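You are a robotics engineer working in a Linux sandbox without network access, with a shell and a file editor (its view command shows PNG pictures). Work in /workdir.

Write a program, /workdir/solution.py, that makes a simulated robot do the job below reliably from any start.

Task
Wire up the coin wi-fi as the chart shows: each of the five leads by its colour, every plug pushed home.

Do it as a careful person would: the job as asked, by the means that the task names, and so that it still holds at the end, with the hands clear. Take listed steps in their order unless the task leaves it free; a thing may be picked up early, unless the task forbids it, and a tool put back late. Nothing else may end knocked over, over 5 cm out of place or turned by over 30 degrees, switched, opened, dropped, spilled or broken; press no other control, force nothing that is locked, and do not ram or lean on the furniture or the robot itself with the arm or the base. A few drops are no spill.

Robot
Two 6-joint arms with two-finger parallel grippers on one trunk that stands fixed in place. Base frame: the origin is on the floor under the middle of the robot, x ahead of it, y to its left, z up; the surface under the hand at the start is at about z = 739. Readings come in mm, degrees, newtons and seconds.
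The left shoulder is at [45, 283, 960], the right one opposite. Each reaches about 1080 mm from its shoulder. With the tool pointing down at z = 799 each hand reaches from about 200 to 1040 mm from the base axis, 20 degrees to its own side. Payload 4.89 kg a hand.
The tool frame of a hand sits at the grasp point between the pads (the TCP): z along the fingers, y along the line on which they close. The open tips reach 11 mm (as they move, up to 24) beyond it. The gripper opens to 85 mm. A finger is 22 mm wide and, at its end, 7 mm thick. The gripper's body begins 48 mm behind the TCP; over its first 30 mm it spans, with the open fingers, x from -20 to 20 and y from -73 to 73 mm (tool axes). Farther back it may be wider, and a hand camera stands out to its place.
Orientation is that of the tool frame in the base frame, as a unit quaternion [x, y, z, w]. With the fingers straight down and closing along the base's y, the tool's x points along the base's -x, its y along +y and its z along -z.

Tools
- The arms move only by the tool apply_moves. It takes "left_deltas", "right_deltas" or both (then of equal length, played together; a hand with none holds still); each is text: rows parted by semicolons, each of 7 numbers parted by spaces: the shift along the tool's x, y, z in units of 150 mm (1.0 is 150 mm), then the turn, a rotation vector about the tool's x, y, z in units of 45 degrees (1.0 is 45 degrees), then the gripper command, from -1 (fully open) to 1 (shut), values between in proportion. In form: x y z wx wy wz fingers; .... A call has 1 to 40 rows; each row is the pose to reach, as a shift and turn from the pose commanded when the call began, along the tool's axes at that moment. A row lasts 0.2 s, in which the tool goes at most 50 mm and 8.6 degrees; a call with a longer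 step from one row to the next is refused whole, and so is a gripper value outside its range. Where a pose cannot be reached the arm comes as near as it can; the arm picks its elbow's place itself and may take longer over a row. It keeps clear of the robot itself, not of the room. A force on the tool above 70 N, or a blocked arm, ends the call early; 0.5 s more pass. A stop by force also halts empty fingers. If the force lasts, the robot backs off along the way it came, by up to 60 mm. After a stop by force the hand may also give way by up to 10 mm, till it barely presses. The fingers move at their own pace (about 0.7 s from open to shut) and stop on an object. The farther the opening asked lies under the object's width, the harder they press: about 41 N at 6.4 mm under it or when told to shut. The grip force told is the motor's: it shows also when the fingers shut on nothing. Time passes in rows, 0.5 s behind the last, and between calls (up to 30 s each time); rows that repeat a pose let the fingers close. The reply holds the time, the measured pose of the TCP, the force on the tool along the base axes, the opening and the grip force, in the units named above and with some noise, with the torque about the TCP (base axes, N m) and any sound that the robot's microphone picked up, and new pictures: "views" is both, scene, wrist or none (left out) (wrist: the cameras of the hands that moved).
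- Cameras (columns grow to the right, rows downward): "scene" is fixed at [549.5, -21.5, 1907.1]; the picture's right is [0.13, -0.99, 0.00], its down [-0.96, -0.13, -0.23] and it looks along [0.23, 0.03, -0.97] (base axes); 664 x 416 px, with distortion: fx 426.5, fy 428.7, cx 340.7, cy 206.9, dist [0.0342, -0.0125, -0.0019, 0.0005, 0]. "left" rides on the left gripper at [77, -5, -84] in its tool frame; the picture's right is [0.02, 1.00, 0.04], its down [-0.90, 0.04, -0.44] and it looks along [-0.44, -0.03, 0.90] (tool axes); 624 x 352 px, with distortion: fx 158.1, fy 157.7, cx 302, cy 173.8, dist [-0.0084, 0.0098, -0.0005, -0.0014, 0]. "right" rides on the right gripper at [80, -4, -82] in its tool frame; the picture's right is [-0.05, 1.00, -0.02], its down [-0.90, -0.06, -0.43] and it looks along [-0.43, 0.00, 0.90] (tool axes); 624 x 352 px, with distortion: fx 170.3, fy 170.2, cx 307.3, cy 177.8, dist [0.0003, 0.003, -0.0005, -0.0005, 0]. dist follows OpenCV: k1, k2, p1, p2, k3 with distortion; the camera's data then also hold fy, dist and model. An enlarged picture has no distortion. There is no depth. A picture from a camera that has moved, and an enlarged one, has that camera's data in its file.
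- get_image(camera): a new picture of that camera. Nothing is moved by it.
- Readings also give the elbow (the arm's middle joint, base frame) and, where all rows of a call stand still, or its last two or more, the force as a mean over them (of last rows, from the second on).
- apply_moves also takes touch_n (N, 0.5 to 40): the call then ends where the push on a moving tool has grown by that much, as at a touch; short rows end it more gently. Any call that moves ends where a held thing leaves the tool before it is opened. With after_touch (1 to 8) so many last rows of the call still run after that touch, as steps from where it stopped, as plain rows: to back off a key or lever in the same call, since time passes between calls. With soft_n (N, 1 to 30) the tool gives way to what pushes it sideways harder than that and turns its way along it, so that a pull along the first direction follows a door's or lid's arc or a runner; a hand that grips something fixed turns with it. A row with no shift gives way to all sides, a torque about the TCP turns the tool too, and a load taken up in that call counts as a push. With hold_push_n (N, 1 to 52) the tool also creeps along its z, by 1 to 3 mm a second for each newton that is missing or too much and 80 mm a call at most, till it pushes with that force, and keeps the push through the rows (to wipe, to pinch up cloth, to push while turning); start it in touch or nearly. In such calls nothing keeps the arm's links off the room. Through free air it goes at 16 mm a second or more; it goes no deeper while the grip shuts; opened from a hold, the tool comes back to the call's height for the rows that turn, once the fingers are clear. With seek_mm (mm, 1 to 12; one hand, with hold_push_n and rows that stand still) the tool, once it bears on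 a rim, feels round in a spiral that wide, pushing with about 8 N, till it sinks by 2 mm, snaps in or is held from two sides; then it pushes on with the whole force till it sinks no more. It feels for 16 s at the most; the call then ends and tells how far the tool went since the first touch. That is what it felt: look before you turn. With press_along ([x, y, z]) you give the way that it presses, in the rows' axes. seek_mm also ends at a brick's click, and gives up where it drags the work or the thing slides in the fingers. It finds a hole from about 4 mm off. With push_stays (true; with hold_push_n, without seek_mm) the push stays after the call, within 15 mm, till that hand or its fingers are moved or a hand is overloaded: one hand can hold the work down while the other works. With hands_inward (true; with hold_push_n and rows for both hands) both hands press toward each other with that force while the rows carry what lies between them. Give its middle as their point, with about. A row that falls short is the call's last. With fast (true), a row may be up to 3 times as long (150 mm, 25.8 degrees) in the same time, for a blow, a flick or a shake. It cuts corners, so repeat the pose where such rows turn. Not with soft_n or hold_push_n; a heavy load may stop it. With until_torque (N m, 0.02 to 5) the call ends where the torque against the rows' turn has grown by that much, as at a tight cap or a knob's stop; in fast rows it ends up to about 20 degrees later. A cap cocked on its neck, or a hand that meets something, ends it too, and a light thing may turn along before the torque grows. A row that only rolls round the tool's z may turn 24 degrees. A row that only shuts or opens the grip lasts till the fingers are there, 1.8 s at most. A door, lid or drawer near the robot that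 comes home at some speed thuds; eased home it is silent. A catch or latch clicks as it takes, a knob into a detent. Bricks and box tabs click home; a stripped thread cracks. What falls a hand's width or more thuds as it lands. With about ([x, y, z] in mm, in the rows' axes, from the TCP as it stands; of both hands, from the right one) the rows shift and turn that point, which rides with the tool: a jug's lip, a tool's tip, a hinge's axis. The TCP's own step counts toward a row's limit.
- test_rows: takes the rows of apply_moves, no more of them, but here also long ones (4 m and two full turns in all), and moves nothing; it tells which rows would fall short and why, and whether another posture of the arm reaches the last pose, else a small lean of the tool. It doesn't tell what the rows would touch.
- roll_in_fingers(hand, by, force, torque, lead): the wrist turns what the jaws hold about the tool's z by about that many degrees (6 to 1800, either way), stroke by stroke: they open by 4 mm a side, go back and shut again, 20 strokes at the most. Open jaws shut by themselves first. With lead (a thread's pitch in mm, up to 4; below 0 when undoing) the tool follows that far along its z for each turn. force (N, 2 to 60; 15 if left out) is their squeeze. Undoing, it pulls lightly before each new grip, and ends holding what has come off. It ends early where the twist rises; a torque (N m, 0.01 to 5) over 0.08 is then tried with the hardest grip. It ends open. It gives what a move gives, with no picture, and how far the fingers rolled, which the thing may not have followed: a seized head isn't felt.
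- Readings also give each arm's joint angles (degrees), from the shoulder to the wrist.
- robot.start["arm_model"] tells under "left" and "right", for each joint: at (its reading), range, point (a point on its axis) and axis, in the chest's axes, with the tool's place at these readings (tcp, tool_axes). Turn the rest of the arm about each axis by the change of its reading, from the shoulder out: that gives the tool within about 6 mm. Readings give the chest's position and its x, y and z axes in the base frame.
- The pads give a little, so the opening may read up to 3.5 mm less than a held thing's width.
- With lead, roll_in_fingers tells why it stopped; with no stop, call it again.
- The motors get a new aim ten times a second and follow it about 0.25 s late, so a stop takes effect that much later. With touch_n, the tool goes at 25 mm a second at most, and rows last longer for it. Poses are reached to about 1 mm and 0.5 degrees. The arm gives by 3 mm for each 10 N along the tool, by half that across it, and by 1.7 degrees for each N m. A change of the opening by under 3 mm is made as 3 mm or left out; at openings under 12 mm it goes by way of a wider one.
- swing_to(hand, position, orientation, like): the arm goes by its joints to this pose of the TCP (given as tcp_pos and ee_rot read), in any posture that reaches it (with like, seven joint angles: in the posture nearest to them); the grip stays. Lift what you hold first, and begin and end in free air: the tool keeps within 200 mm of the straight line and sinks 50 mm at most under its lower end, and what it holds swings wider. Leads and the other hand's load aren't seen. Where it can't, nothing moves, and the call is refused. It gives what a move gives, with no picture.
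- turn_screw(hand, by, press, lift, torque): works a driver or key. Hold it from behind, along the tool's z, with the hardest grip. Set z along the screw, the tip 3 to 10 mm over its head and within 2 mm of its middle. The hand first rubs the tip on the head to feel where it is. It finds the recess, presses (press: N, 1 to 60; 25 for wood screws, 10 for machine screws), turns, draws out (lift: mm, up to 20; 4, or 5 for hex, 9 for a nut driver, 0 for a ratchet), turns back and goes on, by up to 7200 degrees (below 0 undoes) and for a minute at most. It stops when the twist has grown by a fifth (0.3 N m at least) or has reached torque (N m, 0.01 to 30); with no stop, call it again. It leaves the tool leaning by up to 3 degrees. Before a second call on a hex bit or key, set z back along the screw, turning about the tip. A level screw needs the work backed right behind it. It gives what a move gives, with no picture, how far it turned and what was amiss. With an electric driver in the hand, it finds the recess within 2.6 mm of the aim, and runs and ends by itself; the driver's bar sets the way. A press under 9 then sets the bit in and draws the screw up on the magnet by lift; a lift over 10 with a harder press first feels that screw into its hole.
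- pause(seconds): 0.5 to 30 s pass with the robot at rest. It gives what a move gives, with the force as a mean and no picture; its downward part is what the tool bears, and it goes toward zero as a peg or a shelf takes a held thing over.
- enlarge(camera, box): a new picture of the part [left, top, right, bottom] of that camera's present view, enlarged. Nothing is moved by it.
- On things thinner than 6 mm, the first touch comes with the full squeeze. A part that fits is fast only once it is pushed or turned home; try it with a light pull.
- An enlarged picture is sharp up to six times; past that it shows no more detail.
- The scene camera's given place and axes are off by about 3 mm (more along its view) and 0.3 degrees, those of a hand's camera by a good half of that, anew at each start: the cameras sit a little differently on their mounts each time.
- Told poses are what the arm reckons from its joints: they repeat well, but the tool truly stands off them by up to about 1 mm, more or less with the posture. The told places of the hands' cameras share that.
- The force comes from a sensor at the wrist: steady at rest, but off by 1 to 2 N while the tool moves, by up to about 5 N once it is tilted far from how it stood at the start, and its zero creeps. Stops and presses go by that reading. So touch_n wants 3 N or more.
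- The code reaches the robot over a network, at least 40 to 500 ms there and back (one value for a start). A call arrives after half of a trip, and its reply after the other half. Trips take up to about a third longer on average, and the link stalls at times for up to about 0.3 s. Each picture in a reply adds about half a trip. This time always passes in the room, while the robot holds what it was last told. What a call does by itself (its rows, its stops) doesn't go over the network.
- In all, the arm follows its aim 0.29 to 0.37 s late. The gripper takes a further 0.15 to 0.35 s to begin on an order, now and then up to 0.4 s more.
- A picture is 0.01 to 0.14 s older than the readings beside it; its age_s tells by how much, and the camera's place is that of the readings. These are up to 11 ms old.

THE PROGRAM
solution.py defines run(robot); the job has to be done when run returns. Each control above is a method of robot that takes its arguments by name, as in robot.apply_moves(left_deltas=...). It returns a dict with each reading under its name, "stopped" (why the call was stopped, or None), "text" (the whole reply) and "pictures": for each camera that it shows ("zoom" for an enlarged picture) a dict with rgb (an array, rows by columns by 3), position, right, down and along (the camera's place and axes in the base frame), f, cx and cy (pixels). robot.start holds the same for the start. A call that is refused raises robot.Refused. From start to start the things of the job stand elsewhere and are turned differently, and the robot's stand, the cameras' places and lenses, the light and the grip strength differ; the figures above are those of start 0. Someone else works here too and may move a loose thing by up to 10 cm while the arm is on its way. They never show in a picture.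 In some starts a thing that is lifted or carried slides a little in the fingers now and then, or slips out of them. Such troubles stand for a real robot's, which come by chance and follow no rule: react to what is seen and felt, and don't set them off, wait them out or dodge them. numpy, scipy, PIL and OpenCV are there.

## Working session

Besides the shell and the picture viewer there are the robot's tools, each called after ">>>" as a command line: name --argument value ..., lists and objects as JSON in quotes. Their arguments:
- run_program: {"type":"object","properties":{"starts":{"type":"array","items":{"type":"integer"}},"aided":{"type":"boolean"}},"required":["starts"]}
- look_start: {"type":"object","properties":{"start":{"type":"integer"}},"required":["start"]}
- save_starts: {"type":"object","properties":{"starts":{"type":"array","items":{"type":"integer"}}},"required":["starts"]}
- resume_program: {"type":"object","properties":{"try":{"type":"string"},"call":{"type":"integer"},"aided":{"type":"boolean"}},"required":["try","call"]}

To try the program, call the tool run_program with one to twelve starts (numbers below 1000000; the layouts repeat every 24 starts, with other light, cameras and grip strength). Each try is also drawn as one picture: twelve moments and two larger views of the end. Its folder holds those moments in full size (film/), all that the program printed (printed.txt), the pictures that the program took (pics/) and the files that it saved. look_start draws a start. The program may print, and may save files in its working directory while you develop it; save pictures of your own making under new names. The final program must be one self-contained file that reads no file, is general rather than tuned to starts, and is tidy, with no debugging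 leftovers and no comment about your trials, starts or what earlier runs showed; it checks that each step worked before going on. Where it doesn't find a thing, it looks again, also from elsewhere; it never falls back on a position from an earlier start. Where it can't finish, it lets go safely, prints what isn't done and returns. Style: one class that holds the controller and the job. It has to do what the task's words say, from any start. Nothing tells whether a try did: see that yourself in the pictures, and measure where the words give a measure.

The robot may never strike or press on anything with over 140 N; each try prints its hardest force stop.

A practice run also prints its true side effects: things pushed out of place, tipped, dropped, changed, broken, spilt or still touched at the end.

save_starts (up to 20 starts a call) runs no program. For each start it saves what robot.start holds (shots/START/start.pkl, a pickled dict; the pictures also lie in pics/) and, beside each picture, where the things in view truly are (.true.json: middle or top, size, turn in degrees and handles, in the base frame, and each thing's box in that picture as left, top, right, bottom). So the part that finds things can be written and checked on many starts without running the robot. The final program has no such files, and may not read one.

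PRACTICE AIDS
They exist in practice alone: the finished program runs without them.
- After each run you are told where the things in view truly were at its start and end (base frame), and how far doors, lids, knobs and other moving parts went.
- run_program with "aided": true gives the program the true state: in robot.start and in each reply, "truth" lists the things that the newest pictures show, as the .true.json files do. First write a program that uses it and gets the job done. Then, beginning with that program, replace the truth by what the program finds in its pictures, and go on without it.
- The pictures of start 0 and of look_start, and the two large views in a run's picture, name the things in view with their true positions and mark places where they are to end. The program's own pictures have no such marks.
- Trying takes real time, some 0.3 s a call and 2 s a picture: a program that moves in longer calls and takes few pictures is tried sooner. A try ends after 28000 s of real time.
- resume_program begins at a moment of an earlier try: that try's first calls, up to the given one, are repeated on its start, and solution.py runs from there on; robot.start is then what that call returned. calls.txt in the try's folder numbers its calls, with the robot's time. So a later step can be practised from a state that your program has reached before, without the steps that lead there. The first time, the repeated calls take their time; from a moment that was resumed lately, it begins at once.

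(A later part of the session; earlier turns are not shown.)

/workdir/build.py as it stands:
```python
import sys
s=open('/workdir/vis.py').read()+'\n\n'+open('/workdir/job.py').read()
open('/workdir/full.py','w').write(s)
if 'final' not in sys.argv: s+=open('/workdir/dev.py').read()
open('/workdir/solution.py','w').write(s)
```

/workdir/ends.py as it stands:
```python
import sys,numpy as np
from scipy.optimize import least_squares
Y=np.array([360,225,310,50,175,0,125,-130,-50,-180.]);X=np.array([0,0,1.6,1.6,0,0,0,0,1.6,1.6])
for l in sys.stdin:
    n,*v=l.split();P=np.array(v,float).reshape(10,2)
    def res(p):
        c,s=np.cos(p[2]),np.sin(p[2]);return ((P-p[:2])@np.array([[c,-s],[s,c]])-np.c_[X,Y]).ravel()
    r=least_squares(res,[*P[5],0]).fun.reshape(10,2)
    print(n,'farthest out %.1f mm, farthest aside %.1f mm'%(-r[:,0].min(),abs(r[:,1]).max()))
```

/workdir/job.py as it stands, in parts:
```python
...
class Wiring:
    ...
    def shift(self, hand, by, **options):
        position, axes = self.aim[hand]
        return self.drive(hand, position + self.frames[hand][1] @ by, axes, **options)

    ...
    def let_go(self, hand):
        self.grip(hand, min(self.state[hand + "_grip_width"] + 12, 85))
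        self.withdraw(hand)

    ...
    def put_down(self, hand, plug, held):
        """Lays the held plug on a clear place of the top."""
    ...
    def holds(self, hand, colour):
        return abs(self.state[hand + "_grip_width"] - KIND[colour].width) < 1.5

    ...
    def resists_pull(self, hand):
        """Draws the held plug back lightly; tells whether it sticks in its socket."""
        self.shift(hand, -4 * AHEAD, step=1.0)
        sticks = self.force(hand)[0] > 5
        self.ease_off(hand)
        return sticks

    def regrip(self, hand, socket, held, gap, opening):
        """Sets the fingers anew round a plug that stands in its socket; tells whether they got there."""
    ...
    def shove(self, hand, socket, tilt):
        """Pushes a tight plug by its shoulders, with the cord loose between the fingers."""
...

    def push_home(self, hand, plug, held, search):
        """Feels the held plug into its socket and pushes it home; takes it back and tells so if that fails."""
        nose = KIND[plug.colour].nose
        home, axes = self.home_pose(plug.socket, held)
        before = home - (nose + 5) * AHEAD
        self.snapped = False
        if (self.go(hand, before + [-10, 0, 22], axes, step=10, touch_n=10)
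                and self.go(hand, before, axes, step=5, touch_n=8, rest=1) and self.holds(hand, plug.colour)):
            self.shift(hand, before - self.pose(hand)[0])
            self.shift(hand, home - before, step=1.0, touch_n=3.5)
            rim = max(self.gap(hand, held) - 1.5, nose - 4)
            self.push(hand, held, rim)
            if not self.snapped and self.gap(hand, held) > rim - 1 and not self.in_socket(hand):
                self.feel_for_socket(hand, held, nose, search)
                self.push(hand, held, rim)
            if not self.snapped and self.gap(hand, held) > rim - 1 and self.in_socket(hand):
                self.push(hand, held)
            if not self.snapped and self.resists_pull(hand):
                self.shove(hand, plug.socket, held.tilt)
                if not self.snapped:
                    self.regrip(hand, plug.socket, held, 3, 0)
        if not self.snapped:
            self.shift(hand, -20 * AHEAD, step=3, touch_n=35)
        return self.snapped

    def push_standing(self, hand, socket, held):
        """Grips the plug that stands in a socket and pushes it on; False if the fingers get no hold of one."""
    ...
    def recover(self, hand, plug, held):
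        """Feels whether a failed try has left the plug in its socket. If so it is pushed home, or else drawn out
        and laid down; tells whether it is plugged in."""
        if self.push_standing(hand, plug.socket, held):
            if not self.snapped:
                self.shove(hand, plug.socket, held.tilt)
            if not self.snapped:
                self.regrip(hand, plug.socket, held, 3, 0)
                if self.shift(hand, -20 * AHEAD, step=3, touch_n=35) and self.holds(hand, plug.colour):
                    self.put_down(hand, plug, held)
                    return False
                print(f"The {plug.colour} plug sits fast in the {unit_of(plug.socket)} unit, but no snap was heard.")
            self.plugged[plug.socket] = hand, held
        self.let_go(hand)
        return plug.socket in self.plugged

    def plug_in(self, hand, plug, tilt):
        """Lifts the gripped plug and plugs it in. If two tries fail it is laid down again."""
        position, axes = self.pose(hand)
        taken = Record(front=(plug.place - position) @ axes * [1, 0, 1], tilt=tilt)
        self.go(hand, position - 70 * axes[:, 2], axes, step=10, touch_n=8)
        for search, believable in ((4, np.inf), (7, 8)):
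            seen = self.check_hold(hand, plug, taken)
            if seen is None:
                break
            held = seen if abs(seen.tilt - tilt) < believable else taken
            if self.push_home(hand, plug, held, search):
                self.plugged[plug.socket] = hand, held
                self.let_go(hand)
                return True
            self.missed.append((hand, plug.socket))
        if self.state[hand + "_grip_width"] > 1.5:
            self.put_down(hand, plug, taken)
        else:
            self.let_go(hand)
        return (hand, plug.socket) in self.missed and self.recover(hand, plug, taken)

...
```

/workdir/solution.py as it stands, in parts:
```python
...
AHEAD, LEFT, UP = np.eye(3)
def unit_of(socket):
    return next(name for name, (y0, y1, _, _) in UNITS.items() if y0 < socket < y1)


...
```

>>> run_program --starts '[5028,5029,5030,5031,5032,5033,5034,5035,5036,5037,5038,5039]'

```text
start 5028: the program ran to its end; ended at 876 s after 411 calls; force stops 0; side effects: none; picture: runs/045_start5028/film.png
truly, at the start (base frame, mm): red lead middle [634.0, 149.0, 743.0]; red plug middle [694.0, 239.0, 745.0], turned -59.0 degrees; red plug middle [751.0, 158.0, 745.0], turned -81.0 degrees; yellow lead middle [702.0, 142.0, 742.0]; yellow plug middle [794.0, 212.0, 745.0], turned -79.0 degrees; yellow plug middle [813.0, 114.0, 745.0], turned -79.0 degrees; black lead middle [757.0, 36.0, 742.0]; black plug middle [855.0, 75.0, 745.0], turned -106.0 degrees; black plug middle [856.0, -51.0, 745.0], turned -114.0 degrees; orange lead middle [654.0, -139.0, 743.0]; orange plug middle [752.0, -94.0, 745.0], turned -85.0 degrees; orange plug middle [757.0, -155.0, 745.0], turned -75.0 degrees; green lead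 middle [657.0, -188.0, 742.0]; green plug middle [783.0, -134.0, 745.0], turned -89.0 degrees; green plug middle [729.0, -280.0, 745.0], turned -113.0 degrees
truly, at the end (base frame, mm): red lead middle [778.0, 206.0, 762.0]; red plug middle [878.0, 275.0, 784.0], turned -92.0 degrees; red plug middle [873.0, 141.0, 784.0], turned -93.0 degrees; yellow lead middle [793.0, 98.0, 774.0]; yellow plug middle [878.0, 225.0, 784.0], turned -92.0 degrees; yellow plug middle [868.0, -34.0, 784.0], turned -93.0 degrees; black lead middle [774.0, 8.0, 761.0]; black plug middle [871.0, 90.0, 784.0], turned -92.0 degrees; black plug middle [864.0, -84.0, 784.0], turned -93.0 degrees; orange lead middle [786.0, -83.0, 768.0]; orange plug middle [869.0, 40.0, 784.0], turned -92.0 degrees; orange plug middle [859.0, -214.0, 784.0], turned -92.0 degrees; green lead middle [766.0, -191.0, 762.0]; green plug middle [864.0, -134.0, 784.0], turned -92.0 degrees; green plug middle [859.0, -264.0, 784.0], turned -92.0 degrees

start 5029: the program ran to its end; ended at 943 s after 414 calls; force stops 0; side effects: none; picture: runs/045_start5029/film.png
truly, at the start (base frame, mm): red lead middle [752.0, 276.0, 743.0]; red plug middle [864.0, 303.0, 746.0], turned -114.0 degrees; red plug middle [807.0, 148.0, 746.0], turned -142.0 degrees; yellow lead middle [674.0, 70.0, 743.0]; yellow plug middle [776.0, 115.0, 746.0], turned -103.0 degrees; yellow plug middle [770.0, -23.0, 746.0], turned -117.0 degrees; black lead middle [620.0, -212.0, 744.0]; black plug middle [710.0, -163.0, 746.0], turned -91.0 degrees; black plug middle [734.0, -250.0, 746.0], turned -90.0 degrees; orange lead middle [695.0, -272.0, 743.0]; orange plug middle [756.0, -218.0, 746.0],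 turned -92.0 degrees; orange plug middle [824.0, -269.0, 746.0], turned -74.0 degrees; green lead middle [616.0, -389.0, 743.0]; green plug middle [716.0, -359.0, 746.0], turned -109.0 degrees; green plug middle [713.0, -478.0, 746.0], turned -111.0 degrees
truly, at the end (base frame, mm): red lead middle [755.0, 91.0, 764.0]; red plug middle [854.0, 157.0, 785.0], turned -92.0 degrees; red plug middle [851.0, 22.0, 785.0], turned -92.0 degrees; yellow lead middle [773.0, -21.0, 769.0]; yellow plug middle [855.0, 106.0, 785.0], turned -91.0 degrees; yellow plug middle [848.0, -153.0, 785.0], turned -92.0 degrees; black lead middle [754.0, -113.0, 762.0]; black plug middle [849.0, -29.0, 785.0], turned -91.0 degrees; black plug middle [845.0, -203.0, 785.0], turned -92.0 degrees; orange lead middle [768.0, -198.0, 772.0]; orange plug middle [848.0, -79.0, 785.0], turned -91.0 degrees; orange plug middle [842.0, -333.0, 785.0], turned -92.0 degrees; green lead middle [744.0, -314.0, 767.0]; green plug middle [846.0, -254.0, 785.0], turned -91.0 degrees; green plug middle [842.0, -384.0, 785.0], turned -91.0 degrees

start 5030: the program ran to its end; ended at 837 s after 372 calls; force stops 0; side effects: none; picture: runs/045_start5030/film.png
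truly, at the start (base frame, mm): red lead middle [633.0, 309.0, 743.0]; red plug middle [755.0, 337.0, 746.0], turned -95.0 degrees; red plug middle [708.0, 236.0, 746.0], turned -93.0 degrees; yellow lead middle [639.0, -45.0, 745.0]; yellow plug middle [667.0, 64.0, 746.0], turned -49.0 degrees; yellow plug middle [771.0, -25.0, 746.0], turned -63.0 degrees; black lead middle [719.0, -46.0, 744.0]; black plug middle [820.0, 26.0, 746.0], turned -103.0 degrees; black plug middle [798.0, -72.0, 746.0], turned -103.0 degrees; orange lead middle [703.0, -161.0, 745.0]; orange plug middle [782.0, -107.0, 746.0], turned -101.0 degrees; orange plug middle [822.0, -229.0, 746.0], turned -112.0 degrees; green lead middle [743.0, -415.0, 743.0]; green plug middle [784.0, -318.0, 746.0], turned -27.0 degrees; green plug middle [820.0, -342.0, 746.0], turned -28.0 degrees
truly, at the end (base frame, mm): red lead middle [739.0, 144.0, 764.0]; red plug middle [828.0, 220.0, 785.0], turned -83.0 degrees; red plug middle [844.0, 86.0, 785.0], turned -83.0 degrees; yellow lead middle [777.0, 28.0, 771.0]; yellow plug middle [836.0, 170.0, 785.0], turned -83.0 degrees; yellow plug middle [867.0, -88.0, 785.0], turned -83.0 degrees; black lead middle [777.0, -82.0, 763.0]; black plug middle [850.0, 36.0, 785.0], turned -83.0 degrees; black plug middle [871.0, -137.0, 785.0], turned -84.0 degrees; orange lead middle [797.0, -150.0, 763.0]; orange plug middle [856.0, -13.0, 785.0], turned -83.0 degrees; orange plug middle [886.0, -266.0, 785.0], turned -84.0 degrees; green lead middle [788.0, -259.0, 763.0]; green plug middle [879.0, -187.0, 785.0], turned -83.0 degrees; green plug middle [894.0, -316.0, 785.0], turned -83.0 degrees

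start 5031: the program ran to its end; ended at 789 s after 347 calls; force stops 0; side effects: none; picture: runs/045_start5031/film.png
truly, at the start (base frame, mm): red lead middle [661.0, 564.0, 739.0]; red plug middle [776.0, 570.0, 742.0], turned -119.0 degrees; red plug middle [707.0, 440.0, 742.0], turned -143.0 degrees; yellow lead middle [625.0, 330.0, 739.0]; yellow plug middle [734.0, 311.0, 742.0], turned -124.0 degrees; yellow plug middle [687.0, 230.0, 742.0], turned -127.0 degrees; black lead middle [634.0, 129.0, 739.0]; black plug middle [720.0, 201.0, 742.0], turned -69.0 degrees; black plug middle [737.0, 139.0, 742.0], turned -60.0 degrees; orange lead middle [720.0, 11.0, 739.0]; orange plug middle [768.0, 121.0, 742.0], turned -45.0 degrees; orange plug middle [851.0, -53.0, 742.0], turned -102.0 degrees; green lead middle [720.0, 1.0, 740.0]; green plug middle [836.0, 52.0, 742.0], turned -98.0 degrees; green plug middle [797.0, -106.0, 742.0], turned -123.0 degrees
truly, at the end (base frame, mm): red lead middle [694.0, 358.0, 759.0]; red plug middle [772.0, 447.0, 781.0], turned -76.0 degrees; red plug middle [805.0, 316.0, 781.0], turned -76.0 degrees; yellow lead middle [741.0, 254.0, 766.0]; yellow plug middle [786.0, 399.0, 781.0], turned -76.0 degrees; yellow plug middle [849.0, 147.0, 781.0], turned -77.0 degrees; black lead middle [747.0, 159.0, 758.0]; black plug middle [817.0, 268.0, 780.0], turned -77.0 degrees; black plug middle [859.0, 98.0, 781.0], turned -77.0 degrees; orange lead middle [787.0, 78.0, 758.0]; orange plug middle [829.0, 219.0, 780.0], turned -76.0 degrees; orange plug middle [890.0, -28.0, 781.0], turned -77.0 degrees; green lead middle [792.0, -39.0, 759.0]; green plug middle [873.0, 50.0, 781.0],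 turned -76.0 degrees; green plug middle [904.0, -76.0, 781.0], turned -76.0 degrees

start 5032: the program ran to its end; ended at 781 s after 390 calls; force stops 0; side effects: none; picture: runs/045_start5032/film.png
truly, at the start (base frame, mm): red lead middle [623.0, 114.0, 738.0]; red plug middle [673.0, 211.0, 740.0], turned -55.0 degrees; red plug middle [723.0, 156.0, 740.0], turned -34.0 degrees; yellow lead middle [673.0, 118.0, 737.0]; yellow plug middle [753.0, 202.0, 740.0], turned -70.0 degrees; yellow plug middle [788.0, 108.0, 740.0], turned -70.0 degrees; black lead middle [751.0, -76.0, 737.0]; black plug middle [837.0, -35.0, 740.0], turned -97.0 degrees; black plug middle [863.0, -85.0, 740.0], turned -62.0 degrees; orange lead middle [736.0, 22.0, 738.0]; orange plug middle [854.0, -4.0, 740.0], turned -131.0 degrees; orange plug middle [789.0, -58.0, 740.0], turned -107.0 degrees; green lead middle [837.0, -428.0, 737.0]; green plug middle [861.0, -306.0, 740.0], turned -26.0 degrees; green plug middle [896.0, -365.0, 740.0], turned -4.0 degrees
truly, at the end (base frame, mm): red lead middle [732.0, 188.0, 757.0]; red plug middle [817.0, 269.0, 779.0], turned -80.0 degrees; red plug middle [840.0, 136.0, 779.0], turned -80.0 degrees; yellow lead middle [773.0, 78.0, 763.0]; yellow plug middle [827.0, 220.0, 779.0], turned -80.0 degrees; yellow plug middle [872.0, -36.0, 779.0], turned -80.0 degrees; black lead middle [775.0, -23.0, 756.0]; black plug middle [849.0, 87.0, 779.0], turned -81.0 degrees; black plug middle [879.0, -86.0, 779.0], turned -80.0 degrees; orange lead middle [803.0, -101.0, 761.0]; orange plug middle [858.0, 37.0, 779.0], turned -79.0 degrees; orange plug middle [902.0, -214.0, 779.0], turned -81.0 degrees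; green lead middle [802.0, -214.0, 758.0]; green plug middle [889.0, -135.0, 779.0], turned -80.0 degrees; green plug middle [912.0, -263.0, 779.0], turned -80.0 degrees

start 5033: the program ran to its end; ended at 773 s after 347 calls; force stops 0; side effects: none; picture: runs/045_start5033/film.png
truly, at the start (base frame, mm): red lead middle [742.0, 348.0, 740.0]; red plug middle [841.0, 388.0, 744.0], turned -124.0 degrees; red plug middle [821.0, 230.0, 744.0], turned -120.0 degrees; yellow lead middle [764.0, 163.0, 740.0]; yellow plug middle [867.0, 191.0, 744.0], turned -81.0 degrees; yellow plug middle [862.0, 96.0, 744.0], turned -117.0 degrees; black lead middle [696.0, -1.0, 740.0]; black plug middle [752.0, 105.0, 744.0], turned -55.0 degrees; black plug middle [823.0, -33.0, 744.0], turned -90.0 degrees; orange lead middle [702.0, -143.0, 740.0]; orange plug middle [833.0, -117.0, 744.0], turned -95.0 degrees; orange plug middle [765.0, -217.0, 744.0], turned -98.0 degrees; green lead middle [651.0, -351.0, 740.0]; green plug middle [733.0, -309.0, 744.0], turned -103.0 degrees; green plug middle [766.0, -352.0, 744.0], turned -65.0 degrees
truly, at the end (base frame, mm): red lead middle [794.0, 192.0, 761.0]; red plug middle [896.0, 253.0, 782.0], turned -94.0 degrees; red plug middle [886.0, 118.0, 782.0], turned -94.0 degrees; yellow lead middle [807.0, 79.0, 766.0]; yellow plug middle [894.0, 202.0, 782.0], turned -94.0 degrees; yellow plug middle [875.0, -57.0, 783.0], turned -95.0 degrees; black lead middle [783.0, -15.0, 759.0]; black plug middle [882.0, 68.0, 782.0], turned -95.0 degrees; black plug middle [869.0, -106.0, 782.0], turned -95.0 degrees; orange lead middle [792.0, -102.0, 765.0]; orange plug middle [879.0, 18.0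, 783.0], turned -94.0 degrees; orange plug middle [859.0, -236.0, 783.0], turned -95.0 degrees; green lead middle [763.0, -216.0, 761.0]; green plug middle [867.0, -156.0, 783.0], turned -94.0 degrees; green plug middle [857.0, -286.0, 783.0], turned -94.0 degrees

start 5034: the program ran to its end; ended at 886 s after 421 calls; force stops 0; side effects: none; picture: runs/045_start5034/film.png
truly, at the start (base frame, mm): red lead middle [815.0, 36.0, 742.0]; red plug middle [951.0, 30.0, 745.0], turned -105.0 degrees; red plug middle [859.0, -37.0, 745.0], turned -92.0 degrees; yellow lead middle [622.0, -178.0, 742.0]; yellow plug middle [732.0, -159.0, 745.0], turned -105.0 degrees; yellow plug middle [714.0, -251.0, 745.0], turned -105.0 degrees; black lead middle [684.0, -334.0, 742.0]; black plug middle [814.0, -290.0, 745.0], turned -89.0 degrees; black plug middle [730.0, -455.0, 745.0], turned -137.0 degrees; orange lead middle [607.0, -453.0, 743.0]; orange plug middle [687.0, -375.0, 746.0], turned -88.0 degrees; orange plug middle [723.0, -530.0, 745.0], turned -97.0 degrees; green lead middle [538.0, -410.0, 743.0]; green plug middle [665.0, -440.0, 746.0], turned -125.0 degrees; green plug middle [551.0, -529.0, 745.0], turned -146.0 degrees
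truly, at the end (base frame, mm): red lead middle [776.0, -82.0, 763.0]; red plug middle [886.0, -43.0, 784.0], turned -104.0 degrees; red plug middle [853.0, -174.0, 785.0], turned -104.0 degrees; yellow lead middle [771.0, -199.0, 772.0]; yellow plug middle [876.0, -92.0, 784.0], turned -103.0 degrees; yellow plug middle [813.0, -344.0, 784.0], turned -104.0 degrees; black lead middle [730.0, -290.0, 760.0]; black plug middle [841.0, -222.0, 784.0], turned -104.0 degrees; black plug middle [799.0, -392.0, 784.0], turned -104.0 degrees; orange lead middle [724.0, -375.0, 770.0]; orange plug middle [829.0, -271.0, 784.0], turned -104.0 degrees; orange plug middle [768.0, -518.0, 784.0], turned -104.0 degrees; green lead middle [677.0, -480.0, 763.0]; green plug middle [789.0, -441.0, 784.0], turned -104.0 degrees; green plug middle [758.0, -567.0, 784.0], turned -104.0 degrees

start 5035: the program ran to its end; ended at 766 s after 372 calls; force stops 0; side effects: none; picture: runs/045_start5035/film.png
truly, at the start (base frame, mm): red lead middle [655.0, 333.0, 748.0]; red plug middle [768.0, 394.0, 751.0], turned -72.0 degrees; red plug middle [742.0, 280.0, 751.0], turned -79.0 degrees; yellow lead middle [708.0, 178.0, 748.0]; yellow plug middle [822.0, 156.0, 751.0], turned -140.0 degrees; yellow plug middle [714.0, 42.0, 751.0], turned -170.0 degrees; black lead middle [687.0, 62.0, 748.0]; black plug middle [810.0, 98.0, 751.0], turned -94.0 degrees; black plug middle [766.0, 6.0, 751.0], turned -86.0 degrees; orange lead middle [719.0, -104.0, 748.0]; orange plug middle [808.0, -58.0, 751.0], turned -96.0 degrees; orange plug middle [830.0, -124.0, 751.0], turned -73.0 degrees; green lead middle [701.0, -235.0, 748.0]; green plug middle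 [788.0, -228.0, 751.0], turned -131.0 degrees; green plug middle [809.0, -290.0, 751.0], turned -99.0 degrees
truly, at the end (base frame, mm): red lead middle [774.0, 242.0, 769.0]; red plug middle [872.0, 306.0, 790.0], turned -91.0 degrees; red plug middle [871.0, 170.0, 790.0], turned -90.0 degrees; yellow lead middle [794.0, 125.0, 776.0]; yellow plug middle [873.0, 255.0, 790.0], turned -89.0 degrees; yellow plug middle [871.0, -4.0, 790.0], turned -91.0 degrees; black lead middle [777.0, 36.0, 767.0]; black plug middle [871.0, 120.0, 789.0], turned -90.0 degrees; black plug middle [869.0, -55.0, 790.0], turned -90.0 degrees; orange lead middle [792.0, -57.0, 771.0]; orange plug middle [870.0, 70.0, 789.0], turned -91.0 degrees; orange plug middle [868.0, -184.0, 790.0], turned -91.0 degrees; green lead middle [771.0, -172.0, 769.0]; green plug middle [871.0, -104.0, 790.0], turned -90.0 degrees; green plug middle [870.0, -234.0, 790.0], turned -90.0 degrees

start 5036: the program ran to its end; ended at 1151 s after 467 calls; force stops 0; side effects: none; picture: runs/045_start5036/film.png
truly, at the start (base frame, mm): red lead middle [643.0, 311.0, 741.0]; red plug middle [730.0, 325.0, 744.0], turned -120.0 degrees; red plug middle [750.0, 244.0, 744.0], turned -104.0 degrees; yellow lead middle [645.0, 80.0, 741.0]; yellow plug middle [757.0, 124.0, 744.0], turned -118.0 degrees; yellow plug middle [731.0, 10.0, 744.0], turned -82.0 degrees; black lead middle [720.0, -109.0, 741.0]; black plug middle [799.0, -62.0, 744.0], turned -91.0 degrees; black plug middle [843.0, -124.0, 744.0], turned -80.0 degrees; orange lead middle [741.0, -128.0, 744.0]; orange plug middle [830.0, -52.0, 745.0], turned -94.0 degrees; orange plug middle [850.0,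 -169.0, 744.0], turned -72.0 degrees; green lead middle [805.0, -381.0, 741.0]; green plug middle [850.0, -273.0, 744.0], turned -53.0 degrees; green plug middle [935.0, -383.0, 744.0], turned -71.0 degrees
truly, at the end (base frame, mm): red lead middle [750.0, 167.0, 762.0]; red plug middle [836.0, 248.0, 783.0], turned -82.0 degrees; red plug middle [856.0, 115.0, 783.0], turned -82.0 degrees; yellow lead middle [789.0, 58.0, 769.0]; yellow plug middle [845.0, 199.0, 783.0], turned -81.0 degrees; yellow plug middle [883.0, -58.0, 782.0], turned -82.0 degrees; black lead middle [784.0, -30.0, 760.0]; black plug middle [863.0, 65.0, 783.0], turned -81.0 degrees; black plug middle [889.0, -108.0, 783.0], turned -83.0 degrees; orange lead middle [814.0, -121.0, 763.0]; orange plug middle [871.0, 15.0, 783.0], turned -81.0 degrees; orange plug middle [908.0, -237.0, 783.0], turned -82.0 degrees; green lead middle [809.0, -236.0, 761.0]; green plug middle [898.0, -158.0, 783.0], turned -82.0 degrees; green plug middle [917.0, -286.0, 782.0], turned -82.0 degrees

start 5037: the program ran to its end; ended at 977 s after 433 calls; force stops 0; side effects: none; picture: runs/045_start5037/film.png
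truly, at the start (base frame, mm): red lead middle [652.0, 228.0, 745.0]; red plug middle [722.0, 311.0, 748.0], turned -77.0 degrees; red plug middle [778.0, 186.0, 748.0], turned -90.0 degrees; yellow lead middle [634.0, 56.0, 747.0]; yellow plug middle [689.0, 164.0, 748.0], turned -57.0 degrees; yellow plug middle [756.0, 53.0, 749.0], turned -63.0 degrees; black lead middle [728.0, 52.0, 747.0]; black plug middle [808.0, 139.0, 748.0], turned -110.0 degrees; black plug middle [822.0, -42.0, 748.0], turned -140.0 degrees; orange lead middle [690.0, -156.0, 746.0]; orange plug middle [794.0, -75.0, 748.0], turned -78.0 degrees; orange plug middle [783.0, -232.0, 748.0], turned -86.0 degrees; green lead middle [690.0, -271.0, 745.0]; green plug middle [801.0, -194.0, 748.0], turned -80.0 degrees; green plug middle [781.0, -328.0, 748.0], turned -77.0 degrees
truly, at the end (base frame, mm): red lead middle [783.0, 231.0, 764.0]; red plug middle [888.0, 286.0, 786.0], turned -97.0 degrees; red plug middle [872.0, 152.0, 787.0], turned -97.0 degrees; yellow lead middle [791.0, 116.0, 770.0]; yellow plug middle [884.0, 236.0, 787.0], turned -97.0 degrees; yellow plug middle [853.0, -22.0, 787.0], turned -97.0 degrees; black lead middle [767.0, 7.0, 765.0]; black plug middle [866.0, 102.0, 787.0], turned -96.0 degrees; black plug middle [845.0, -71.0, 787.0], turned -97.0 degrees; orange lead middle [768.0, -65.0, 770.0]; orange plug middle [860.0, 52.0, 787.0], turned -96.0 degrees; orange plug middle [829.0, -200.0, 787.0], turned -97.0 degrees; green lead middle [734.0, -173.0, 765.0]; green plug middle [841.0, -121.0, 787.0], turned -97.0 degrees; green plug middle [825.0, -250.0, 787.0], turned -97.0 degrees

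start 5038: the program ran to its end; ended at 826 s after 373 calls; force stops 0; side effects: none; picture: runs/045_start5038/film.png
truly, at the start (base frame, mm): red lead middle [559.0, 142.0, 725.0]; red plug middle [663.0, 165.0, 737.0], turned -124.0 degrees; red plug middle [641.0, 51.0, 737.0], turned -111.0 degrees; yellow lead middle [749.0, 128.0, 734.0]; yellow plug middle [852.0, 112.0, 737.0], turned -119.0 degrees; yellow plug middle [838.0, 67.0, 737.0], turned -113.0 degrees; black lead middle [722.0, -166.0, 735.0]; black plug middle [772.0, -52.0, 737.0], turned -54.0 degrees; black plug middle [852.0, -206.0, 737.0], turned -89.0 degrees; orange lead middle [720.0, -202.0, 734.0]; orange plug middle [799.0, -120.0, 737.0], turned -86.0 degrees; orange plug middle [834.0, -292.0, 737.0], turned -114.0 degrees; green lead middle [839.0, -486.0, 734.0]; green plug middle [861.0, -365.0, 737.0], turned -38.0 degrees; green plug middle [966.0, -468.0, 737.0], turned -60.0 degrees
truly, at the end (base frame, mm): red lead middle [769.0, 120.0, 754.0]; red plug middle [860.0, 198.0, 776.0], turned -85.0 degrees; red plug middle [871.0, 63.0, 776.0], turned -85.0 degrees; yellow lead middle [799.0, 11.0, 761.0]; yellow plug middle [866.0, 147.0, 776.0], turned -84.0 degrees; yellow plug middle [888.0, -111.0, 776.0], turned -85.0 degrees; black lead middle [791.0, -84.0, 754.0]; black plug middle [876.0, 13.0, 776.0], turned -85.0 degrees; black plug middle [891.0, -161.0, 776.0], turned -85.0 degrees; orange lead middle [816.0, -171.0, 756.0]; orange plug middle [880.0, -37.0, 776.0], turned -85.0 degrees; orange plug middle [902.0, -291.0, 776.0], turned -85.0 degrees; green lead middle [804.0, -285.0, 755.0]; green plug middle [897.0, -211.0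, 776.0], turned -84.0 degrees; green plug middle [908.0, -340.0, 776.0], turned -85.0 degrees

start 5039: the program ran to its end; ended at 827 s after 394 calls; force stops 0; side effects: none; picture: runs/045_start5039/film.png
truly, at the start (base frame, mm): red lead middle [637.0, 355.0, 745.0]; red plug middle [717.0, 296.0, 748.0], turned -159.0 degrees; red plug middle [688.0, 262.0, 748.0], turned -126.0 degrees; yellow lead middle [678.0, 175.0, 745.0]; yellow plug middle [801.0, 213.0, 748.0], turned -94.0 degrees; yellow plug middle [758.0, 103.0, 748.0], turned -96.0 degrees; black lead middle [747.0, 73.0, 746.0]; black plug middle [829.0, 61.0, 748.0], turned -151.0 degrees; black plug middle [827.0, -28.0, 748.0], turned -127.0 degrees; orange lead middle [735.0, -149.0, 745.0]; orange plug middle [802.0, -63.0, 748.0], turned -75.0 degrees; orange plug middle [864.0, -194.0, 748.0], turned -94.0 degrees; green lead middle [696.0, -346.0, 745.0]; green plug middle [723.0, -225.0, 748.0], turned -40.0 degrees; green plug middle [805.0, -314.0, 748.0], turned -30.0 degrees
truly, at the end (base frame, mm): red lead middle [765.0, 185.0, 765.0]; red plug middle [857.0, 262.0, 786.0], turned -86.0 degrees; red plug middle [867.0, 127.0, 787.0], turned -86.0 degrees; yellow lead middle [793.0, 77.0, 774.0]; yellow plug middle [863.0, 212.0, 787.0], turned -86.0 degrees; yellow plug middle [881.0, -47.0, 786.0], turned -86.0 degrees; black lead middle [784.0, -17.0, 763.0]; black plug middle [870.0, 77.0, 787.0], turned -86.0 degrees; black plug middle [883.0, -97.0, 786.0], turned -86.0 degrees; orange lead middle [806.0, -104.0, 768.0]; orange plug middle [874.0, 27.0, 787.0], turned -85.0 degrees; orange plug middle [892.0, -227.0, 786.0], turned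 -86.0 degrees; green lead middle [793.0, -216.0, 765.0]; green plug middle [888.0, -147.0, 787.0], turned -86.0 degrees; green plug middle [897.0, -277.0, 786.0], turned -86.0 degrees
```

```bash
cd /workdir && python ends.py <<E
5028 878 275 873 141 878 225 868 -34 871 90 864 -84 869 40 859 -214 864 -134 859 -264
5029 854 157 851 22 855 106 848 -153 849 -29 845 -203 848 -79 842 -333 846 -254 842 -384
5030 828 220 844 86 836 170 867 -88 850 36 871 -137 856 -13 886 -266 879 -187 894 -316
5031 772 447 805 316 786 399 849 147 817 268 859 98 829 219 890 -28 873 50 904 -76
5032 817 269 840 136 827 220 872 -36 849 87 879 -86 858 37 902 -214 889 -135 912 -263
5033 896 253 886 118 894 202 875 -57 882 68 869 -106 879 18 859 -236 867 -156 857 -286
5034 886 -43 853 -174 876 -92 813 -344 841 -222 799 -392 829 -271 768 -518 789 -441 758 -567
5035 872 306 871 170 873 255 871 -4 871 120 869 -55 870 70 868 -184 871 -104 870 -234
5036 836 248 856 115 845 199 883 -58 863 65 889 -108 871 15 908 -237 898 -158 917 -286
5037 888 286 872 152 884 236 853 -22 866 102 845 -71 860 52 829 -200 841 -121 825 -250
5038 860 198 871 63 866 147 888 -111 876 13 891 -161 880 -37 902 -291 897 -211 908 -340
5039 857 262 867 127 863 212 881 -47 870 77 883 -97 874 27 892 -227 888 -147 897 -277
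E
sed -n '/INJECT 3 black/,/< recover/p' runs/043_start4035/log.txt | sed -n '/> recover/,$p' | sed -E 's/ypr=\[[^]]*\] //; s/^ +//' | cut -c1-110 | head -48
```

```text
5028 farthest out 0.2 mm, farthest aside 0.6 mm
5029 farthest out 0.5 mm, farthest aside 0.6 mm
5030 farthest out 0.4 mm, farthest aside 0.6 mm
5031 farthest out 0.4 mm, farthest aside 0.4 mm
5032 farthest out 0.4 mm, farthest aside 0.4 mm
5033 farthest out 0.3 mm, farthest aside 0.6 mm
5034 farthest out 0.4 mm, farthest aside 0.3 mm
5035 farthest out 0.4 mm, farthest aside 0.5 mm
5036 farthest out 0.3 mm, farthest aside 0.7 mm
5037 farthest out 0.5 mm, farthest aside 0.7 mm
5038 farthest out 0.5 mm, farthest aside 0.8 mm
5039 farthest out 0.5 mm, farthest aside 0.4 mm
> recover [left, {colour=black place=[-56.5, 168.0, 6.0] yaw=21.44 score=0.98 socket=175}, {front=[-15.4, 0.0,
> push_standing [left, 175, {front=[-15.4, 0.0, 28.1] tilt=18}] 
#144 l t=288 p=[-63.4, 175.4, 190.0] F=[0.8, 0.1, 0.2] w=12.0   
> regrip [left, 175, {front=[-15.4, 0.0, 28.1] tilt=18}, 5, 0] 
#145 l t=289 p=[-63.3, 175.3, 190.3] F=[0.9, -0.2, 0.7] w=24.0   
#146 l t=295 p=[-28.2, 174.8, 66.6] F=[1.0, -0.6, 0.9] w=24.0   
#147 l t=296 p=[-28.2, 174.9, 66.8] F=[1.2, -0.6, 0.8] w=24.0   
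#148 l t=297 p=[-28.2, 175.0, 66.7] F=[0.9, -0.2, 0.8] w=11.6   
< regrip True
#149 l t=298 p=[-27.6, 175.0, 66.8] F=[-5.3, -0.0, 1.2] w=11.6   
#150 l t=300 p=[-27.4, 174.9, 66.8] F=[-11.2, 1.0, 1.9] w=11.6   
#151 l t=301 p=[-26.9, 174.9, 66.8] F=[-17.6, 1.0, 1.7] w=11.6   
#152 l t=302 p=[-19.3, 175.4, 69.7] F=[1.5, -0.3, 0.4] w=0.0  row 3 (left hand): the held thing left the tool 
#153 l t=303 p=[-19.3, 175.3, 69.9] F=[1.5, -0.3, 0.2] w=0.0   
< push_standing True
> shove [left, 175, 18] 
> regrip [left, 175, {front=[-38.1, 0.0, 31.1] tilt=18}, 8.00, 7] 
#154 l t=305 p=[-18.4, 176.0, 70.0] F=[1.1, -0.6, 0.5] w=24.0   
#155 l t=307 p=[-54.1, 174.9, 63.2] F=[1.9, -0.6, 0.2] w=24.0   
#156 l t=308 p=[-54.1, 174.9, 63.1] F=[1.8, -0.2, 0.3] w=24.0   
#157 l t=309 p=[-53.4, 175.7, 62.8] F=[1.2, -0.2, 0.6] w=6.0   
< regrip True
#158 l t=310 p=[-50.8, 174.9, 62.6] F=[1.2, -0.5, 0.2] w=6.0   
#159 l t=312 p=[-48.6, 175.1, 62.9] F=[0.8, 0.1, -0.1] w=6.0   
#160 l t=313 p=[-46.2, 175.3, 63.2] F=[0.7, -0.3, 0.1] w=6.0   
#161 l t=314 p=[-43.5, 174.7, 63.0] F=[0.9, -0.2, 0.3] w=6.0   
#162 l t=315 p=[-41.3, 175.1, 62.9] F=[0.9, -0.1, 0.2] w=6.0   
#163 l t=316 p=[-40.5, 175.7, 63.0] F=[0.7, -0.4, 0.3] w=6.0   
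#164 l t=317 p=[-40.5, 175.6, 63.0] F=[0.8, -0.4, 0.3] w=6.0   
< shove None
> regrip [left, 175, {front=[-15.4, 0.0, 28.1] tilt=18}, 3, 0] 
#165 l t=318 p=[-40.5, 175.6, 62.9] F=[0.7, -0.3, 0.4] w=24.0   
#166 l t=320 p=[-25.8, 175.2, 67.3] F=[0.7, -0.1, 0.3] w=24.0   
#167 l t=321 p=[-25.8, 175.3, 67.3] F=[0.5, -0.2, 0.2] w=24.0   
#168 l t=322 p=[-26.7, 174.7, 67.4] F=[1.4, -0.6, 0.3] w=0.0   
< regrip True
#169 l t=324 p=[-46.4, 175.3, 67.3] F=[1.6, -0.3, 0.1] w=0.0   
#170 l t=325 p=[-46.5, 175.1, 66.3] F=[1.4, -0.0, 0.4] w=12.0   
> withdraw [left] 
#171 l t=331 p=[-83.6, 174.7, 179.1] F=[1.5, -0.5, -0.3] w=12.0   
< withdraw None
< recover True
```

```bash
cd /workdir && cp job.py job_v3.py && python - <<'E'
s=open('job.py').read()
old=s[s.index('        if self.push_standing(hand, plug.socket, held):'):s.index('    def plug_in(self')]
s=s.replace(old,'''        stays = self.push_standing(hand, plug.socket, held)
        if stays:
            self.shove_if_tight(hand, plug.socket, held)
        if stays and not self.snapped:
            stays = self.holds(hand, plug.colour) and self.resists_pull(hand)
            if self.shift(hand, -20 * AHEAD, step=3, touch_n=35) and self.holds(hand, plug.colour):
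                self.put_down(hand, plug, held)
                return False
            if stays:
                print(f"No snap was heard from the {plug.colour} plug, which sticks in the {unit_of(plug.socket)} unit.")
        if stays:
            self.plugged[plug.socket] = hand, held
        self.let_go(hand)
        return stays

''')
old='''            if not self.snapped and self.resists_pull(hand):
                self.shove(hand, plug.socket, held.tilt)
                if not self.snapped:
                    self.regrip(hand, plug.socket, held, 3, 0)
'''
assert old in s
s=s.replace(old,'''            self.shove_if_tight(hand, plug.socket, held)
''')
s=s.replace('''    def push_home(self''','''    def shove_if_tight(self, hand, socket, held):
        """Shoves a held plug that sticks short of home, and grips it again if it still doesn't snap."""
        if not self.snapped and self.resists_pull(hand):
            self.shove(hand, socket, held.tilt)
            if not self.snapped:
                self.regrip(hand, socket, held, 3, 0)

    def push_home(self''')
s=s.replace('No snap was heard from the {plug.colour} plug, which sticks in the {unit_of(plug.socket)} unit.','The {plug.colour} plug sticks in the {unit_of(plug.socket)} unit, but no snap was heard.')
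open('job.py','w').write(s)
E
awk 'length>120' job.py | wc -l
python build.py && sed -n '/^# fault injection/,$p' runs/043_start4035/solution.py >> solution.py && tail -3 solution.py
```

```text
0
    return False
_Dev.push_home = _push_home
_wrap("recover"); _wrap("push_standing")
```

>>> run_program --starts '[4035,4042]'

```text
start 4035: the program ran to its end; ended at 1382 s after 696 calls; force stops 0; side effects: none; picture: runs/046_start4035/film.png
truly, at the start (base frame, mm): red lead middle [706.0, 258.0, 739.0]; red plug middle [781.0, 357.0, 742.0], turned -62.0 degrees; red plug middle [818.0, 237.0, 742.0], turned -69.0 degrees; yellow lead middle [728.0, 67.0, 739.0]; yellow plug middle [816.0, 148.0, 742.0], turned -69.0 degrees; yellow plug middle [843.0, 13.0, 742.0], turned -95.0 degrees; black lead middle [741.0, 19.0, 740.0]; black plug middle [841.0, 107.0, 742.0], turned -66.0 degrees; black plug middle [839.0, -33.0, 742.0], turned -82.0 degrees; orange lead middle [710.0, -194.0, 739.0]; orange plug middle [811.0, -155.0, 742.0], turned -104.0 degrees; orange plug middle [802.0, -281.0, 742.0], turned -89.0 degrees; green lead middle [627.0, -179.0, 740.0]; green plug middle [731.0, -154.0, 742.0], turned -99.0 degrees; green plug middle [724.0, -182.0, 742.0], turned -65.0 degrees
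truly, at the end (base frame, mm): red lead middle [810.0, 234.0, 761.0]; red plug middle [915.0, 289.0, 781.0], turned -97.0 degrees; red plug middle [898.0, 155.0, 781.0], turned -97.0 degrees; yellow lead middle [818.0, 116.0, 766.0]; yellow plug middle [910.0, 238.0, 781.0], turned -96.0 degrees; yellow plug middle [879.0, -19.0, 781.0], turned -98.0 degrees; black lead middle [790.0, 32.0, 757.0]; black plug middle [892.0, 105.0, 781.0], turned -97.0 degrees; black plug middle [871.0, -69.0, 781.0], turned -97.0 degrees; orange lead middle [791.0, -64.0, 763.0]; orange plug middle [886.0, 54.0, 781.0], turned -93.0 degrees; orange plug middle [855.0, -197.0, 780.0], turned -100.0 degrees; green lead middle [761.0, -172.0, 760.0]; green plug middle [867.0, -118.0, 781.0], turned -97.0 degrees; green plug middle [851.0, -247.0, 781.0], turned -97.0 degrees
plugged 10 setbacks 2

start 4042: the program ran to its end; ended at 1295 s after 638 calls; force stops 0; side effects: none; picture: runs/046_start4042/film.png
truly, at the start (base frame, mm): red lead middle [705.0, 168.0, 751.0]; red plug middle [748.0, 243.0, 751.0], turned -62.0 degrees; red plug middle [802.0, 236.0, 751.0], turned -34.0 degrees; yellow lead middle [696.0, 119.0, 752.0]; yellow plug middle [837.0, 134.0, 751.0], turned -90.0 degrees; yellow plug middle [737.0, 48.0, 753.0], turned -100.0 degrees; black lead middle [698.0, 39.0, 749.0]; black plug middle [795.0, 91.0, 751.0], turned -78.0 degrees; black plug middle [804.0, 4.0, 751.0], turned -84.0 degrees; orange lead middle [683.0, -107.0, 749.0]; orange plug middle [781.0, -86.0, 751.0], turned -108.0 degrees; orange plug middle [785.0, -152.0, 751.0], turned -106.0 degrees; green lead middle [611.0, -152.0, 750.0]; green plug middle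 [729.0, -99.0, 751.0], turned -86.0 degrees; green plug middle [696.0, -199.0, 751.0], turned -72.0 degrees
truly, at the end (base frame, mm): red lead middle [768.0, 235.0, 768.0]; red plug middle [868.0, 297.0, 790.0], turned -92.0 degrees; red plug middle [863.0, 162.0, 790.0], turned -92.0 degrees; yellow lead middle [791.0, 113.0, 775.0]; yellow plug middle [868.0, 246.0, 790.0], turned -92.0 degrees; yellow plug middle [858.0, -13.0, 790.0], turned -93.0 degrees; black lead middle [781.0, 56.0, 769.0]; black plug middle [861.0, 112.0, 790.0], turned -92.0 degrees; black plug middle [854.0, -63.0, 790.0], turned -93.0 degrees; orange lead middle [777.0, -64.0, 769.0]; orange plug middle [859.0, 61.0, 790.0], turned -89.0 degrees; orange plug middle [849.0, -192.0, 790.0], turned -95.0 degrees; green lead middle [756.0, -167.0, 769.0]; green plug middle [854.0, -113.0, 790.0], turned -92.0 degrees; green plug middle [849.0, -243.0, 790.0], turned -92.0 degrees
plugged 10 setbacks 3
```

```bash
cd /workdir && for s in 4035 4042; do echo == $s; grep -E "INJECT|< (recover|push_standing|press_on)|> (shove|put_down)| pop|thud|left the tool" runs/046_start$s/log.txt | sed -E 's/^ +//; s/(> [a-z_]+).*/\1/; s/#.*(pop|thud|left the tool).*/\1/' | tr '\n' ';' | sed 's/INJECT/\nINJECT/g'; echo; done
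python build.py final && md5sum solution.py && wc -l solution.py && grep -cE "INJECT|_say|pickle|truth|open\(" solution.py; cp solution.py final_v4.py; python -m pyflakes solution.py 2>&1 | head
```

```text
== 4035

INJECT 8 yellow 310;< push_standing True;< recover True;
INJECT 3 yellow 50;< push_standing False;< recover False;
INJECT deaf red 360;< push_standing True;> shove;pop;> put_down;< recover False;
INJECT 12 yellow 50;< push_standing True;< recover True;
INJECT 5 orange -130;< push_standing True;< recover True;
== 4042

INJECT 8 black 0;< push_standing True;< recover True;
INJECT 3 red 225;< push_standing False;< recover False;
INJECT deaf yellow 50;< push_standing True;> shove;pop;> put_down;< recover False;
INJECT 12 red 360;< push_standing True;< recover True;
INJECT 5 black 175;< push_standing False;< recover False;
c76e8d9786bb0ef5844eabd25c9f6cf0  solution.py
1225 solution.py
0
python3.13: No module named pyflakes
```

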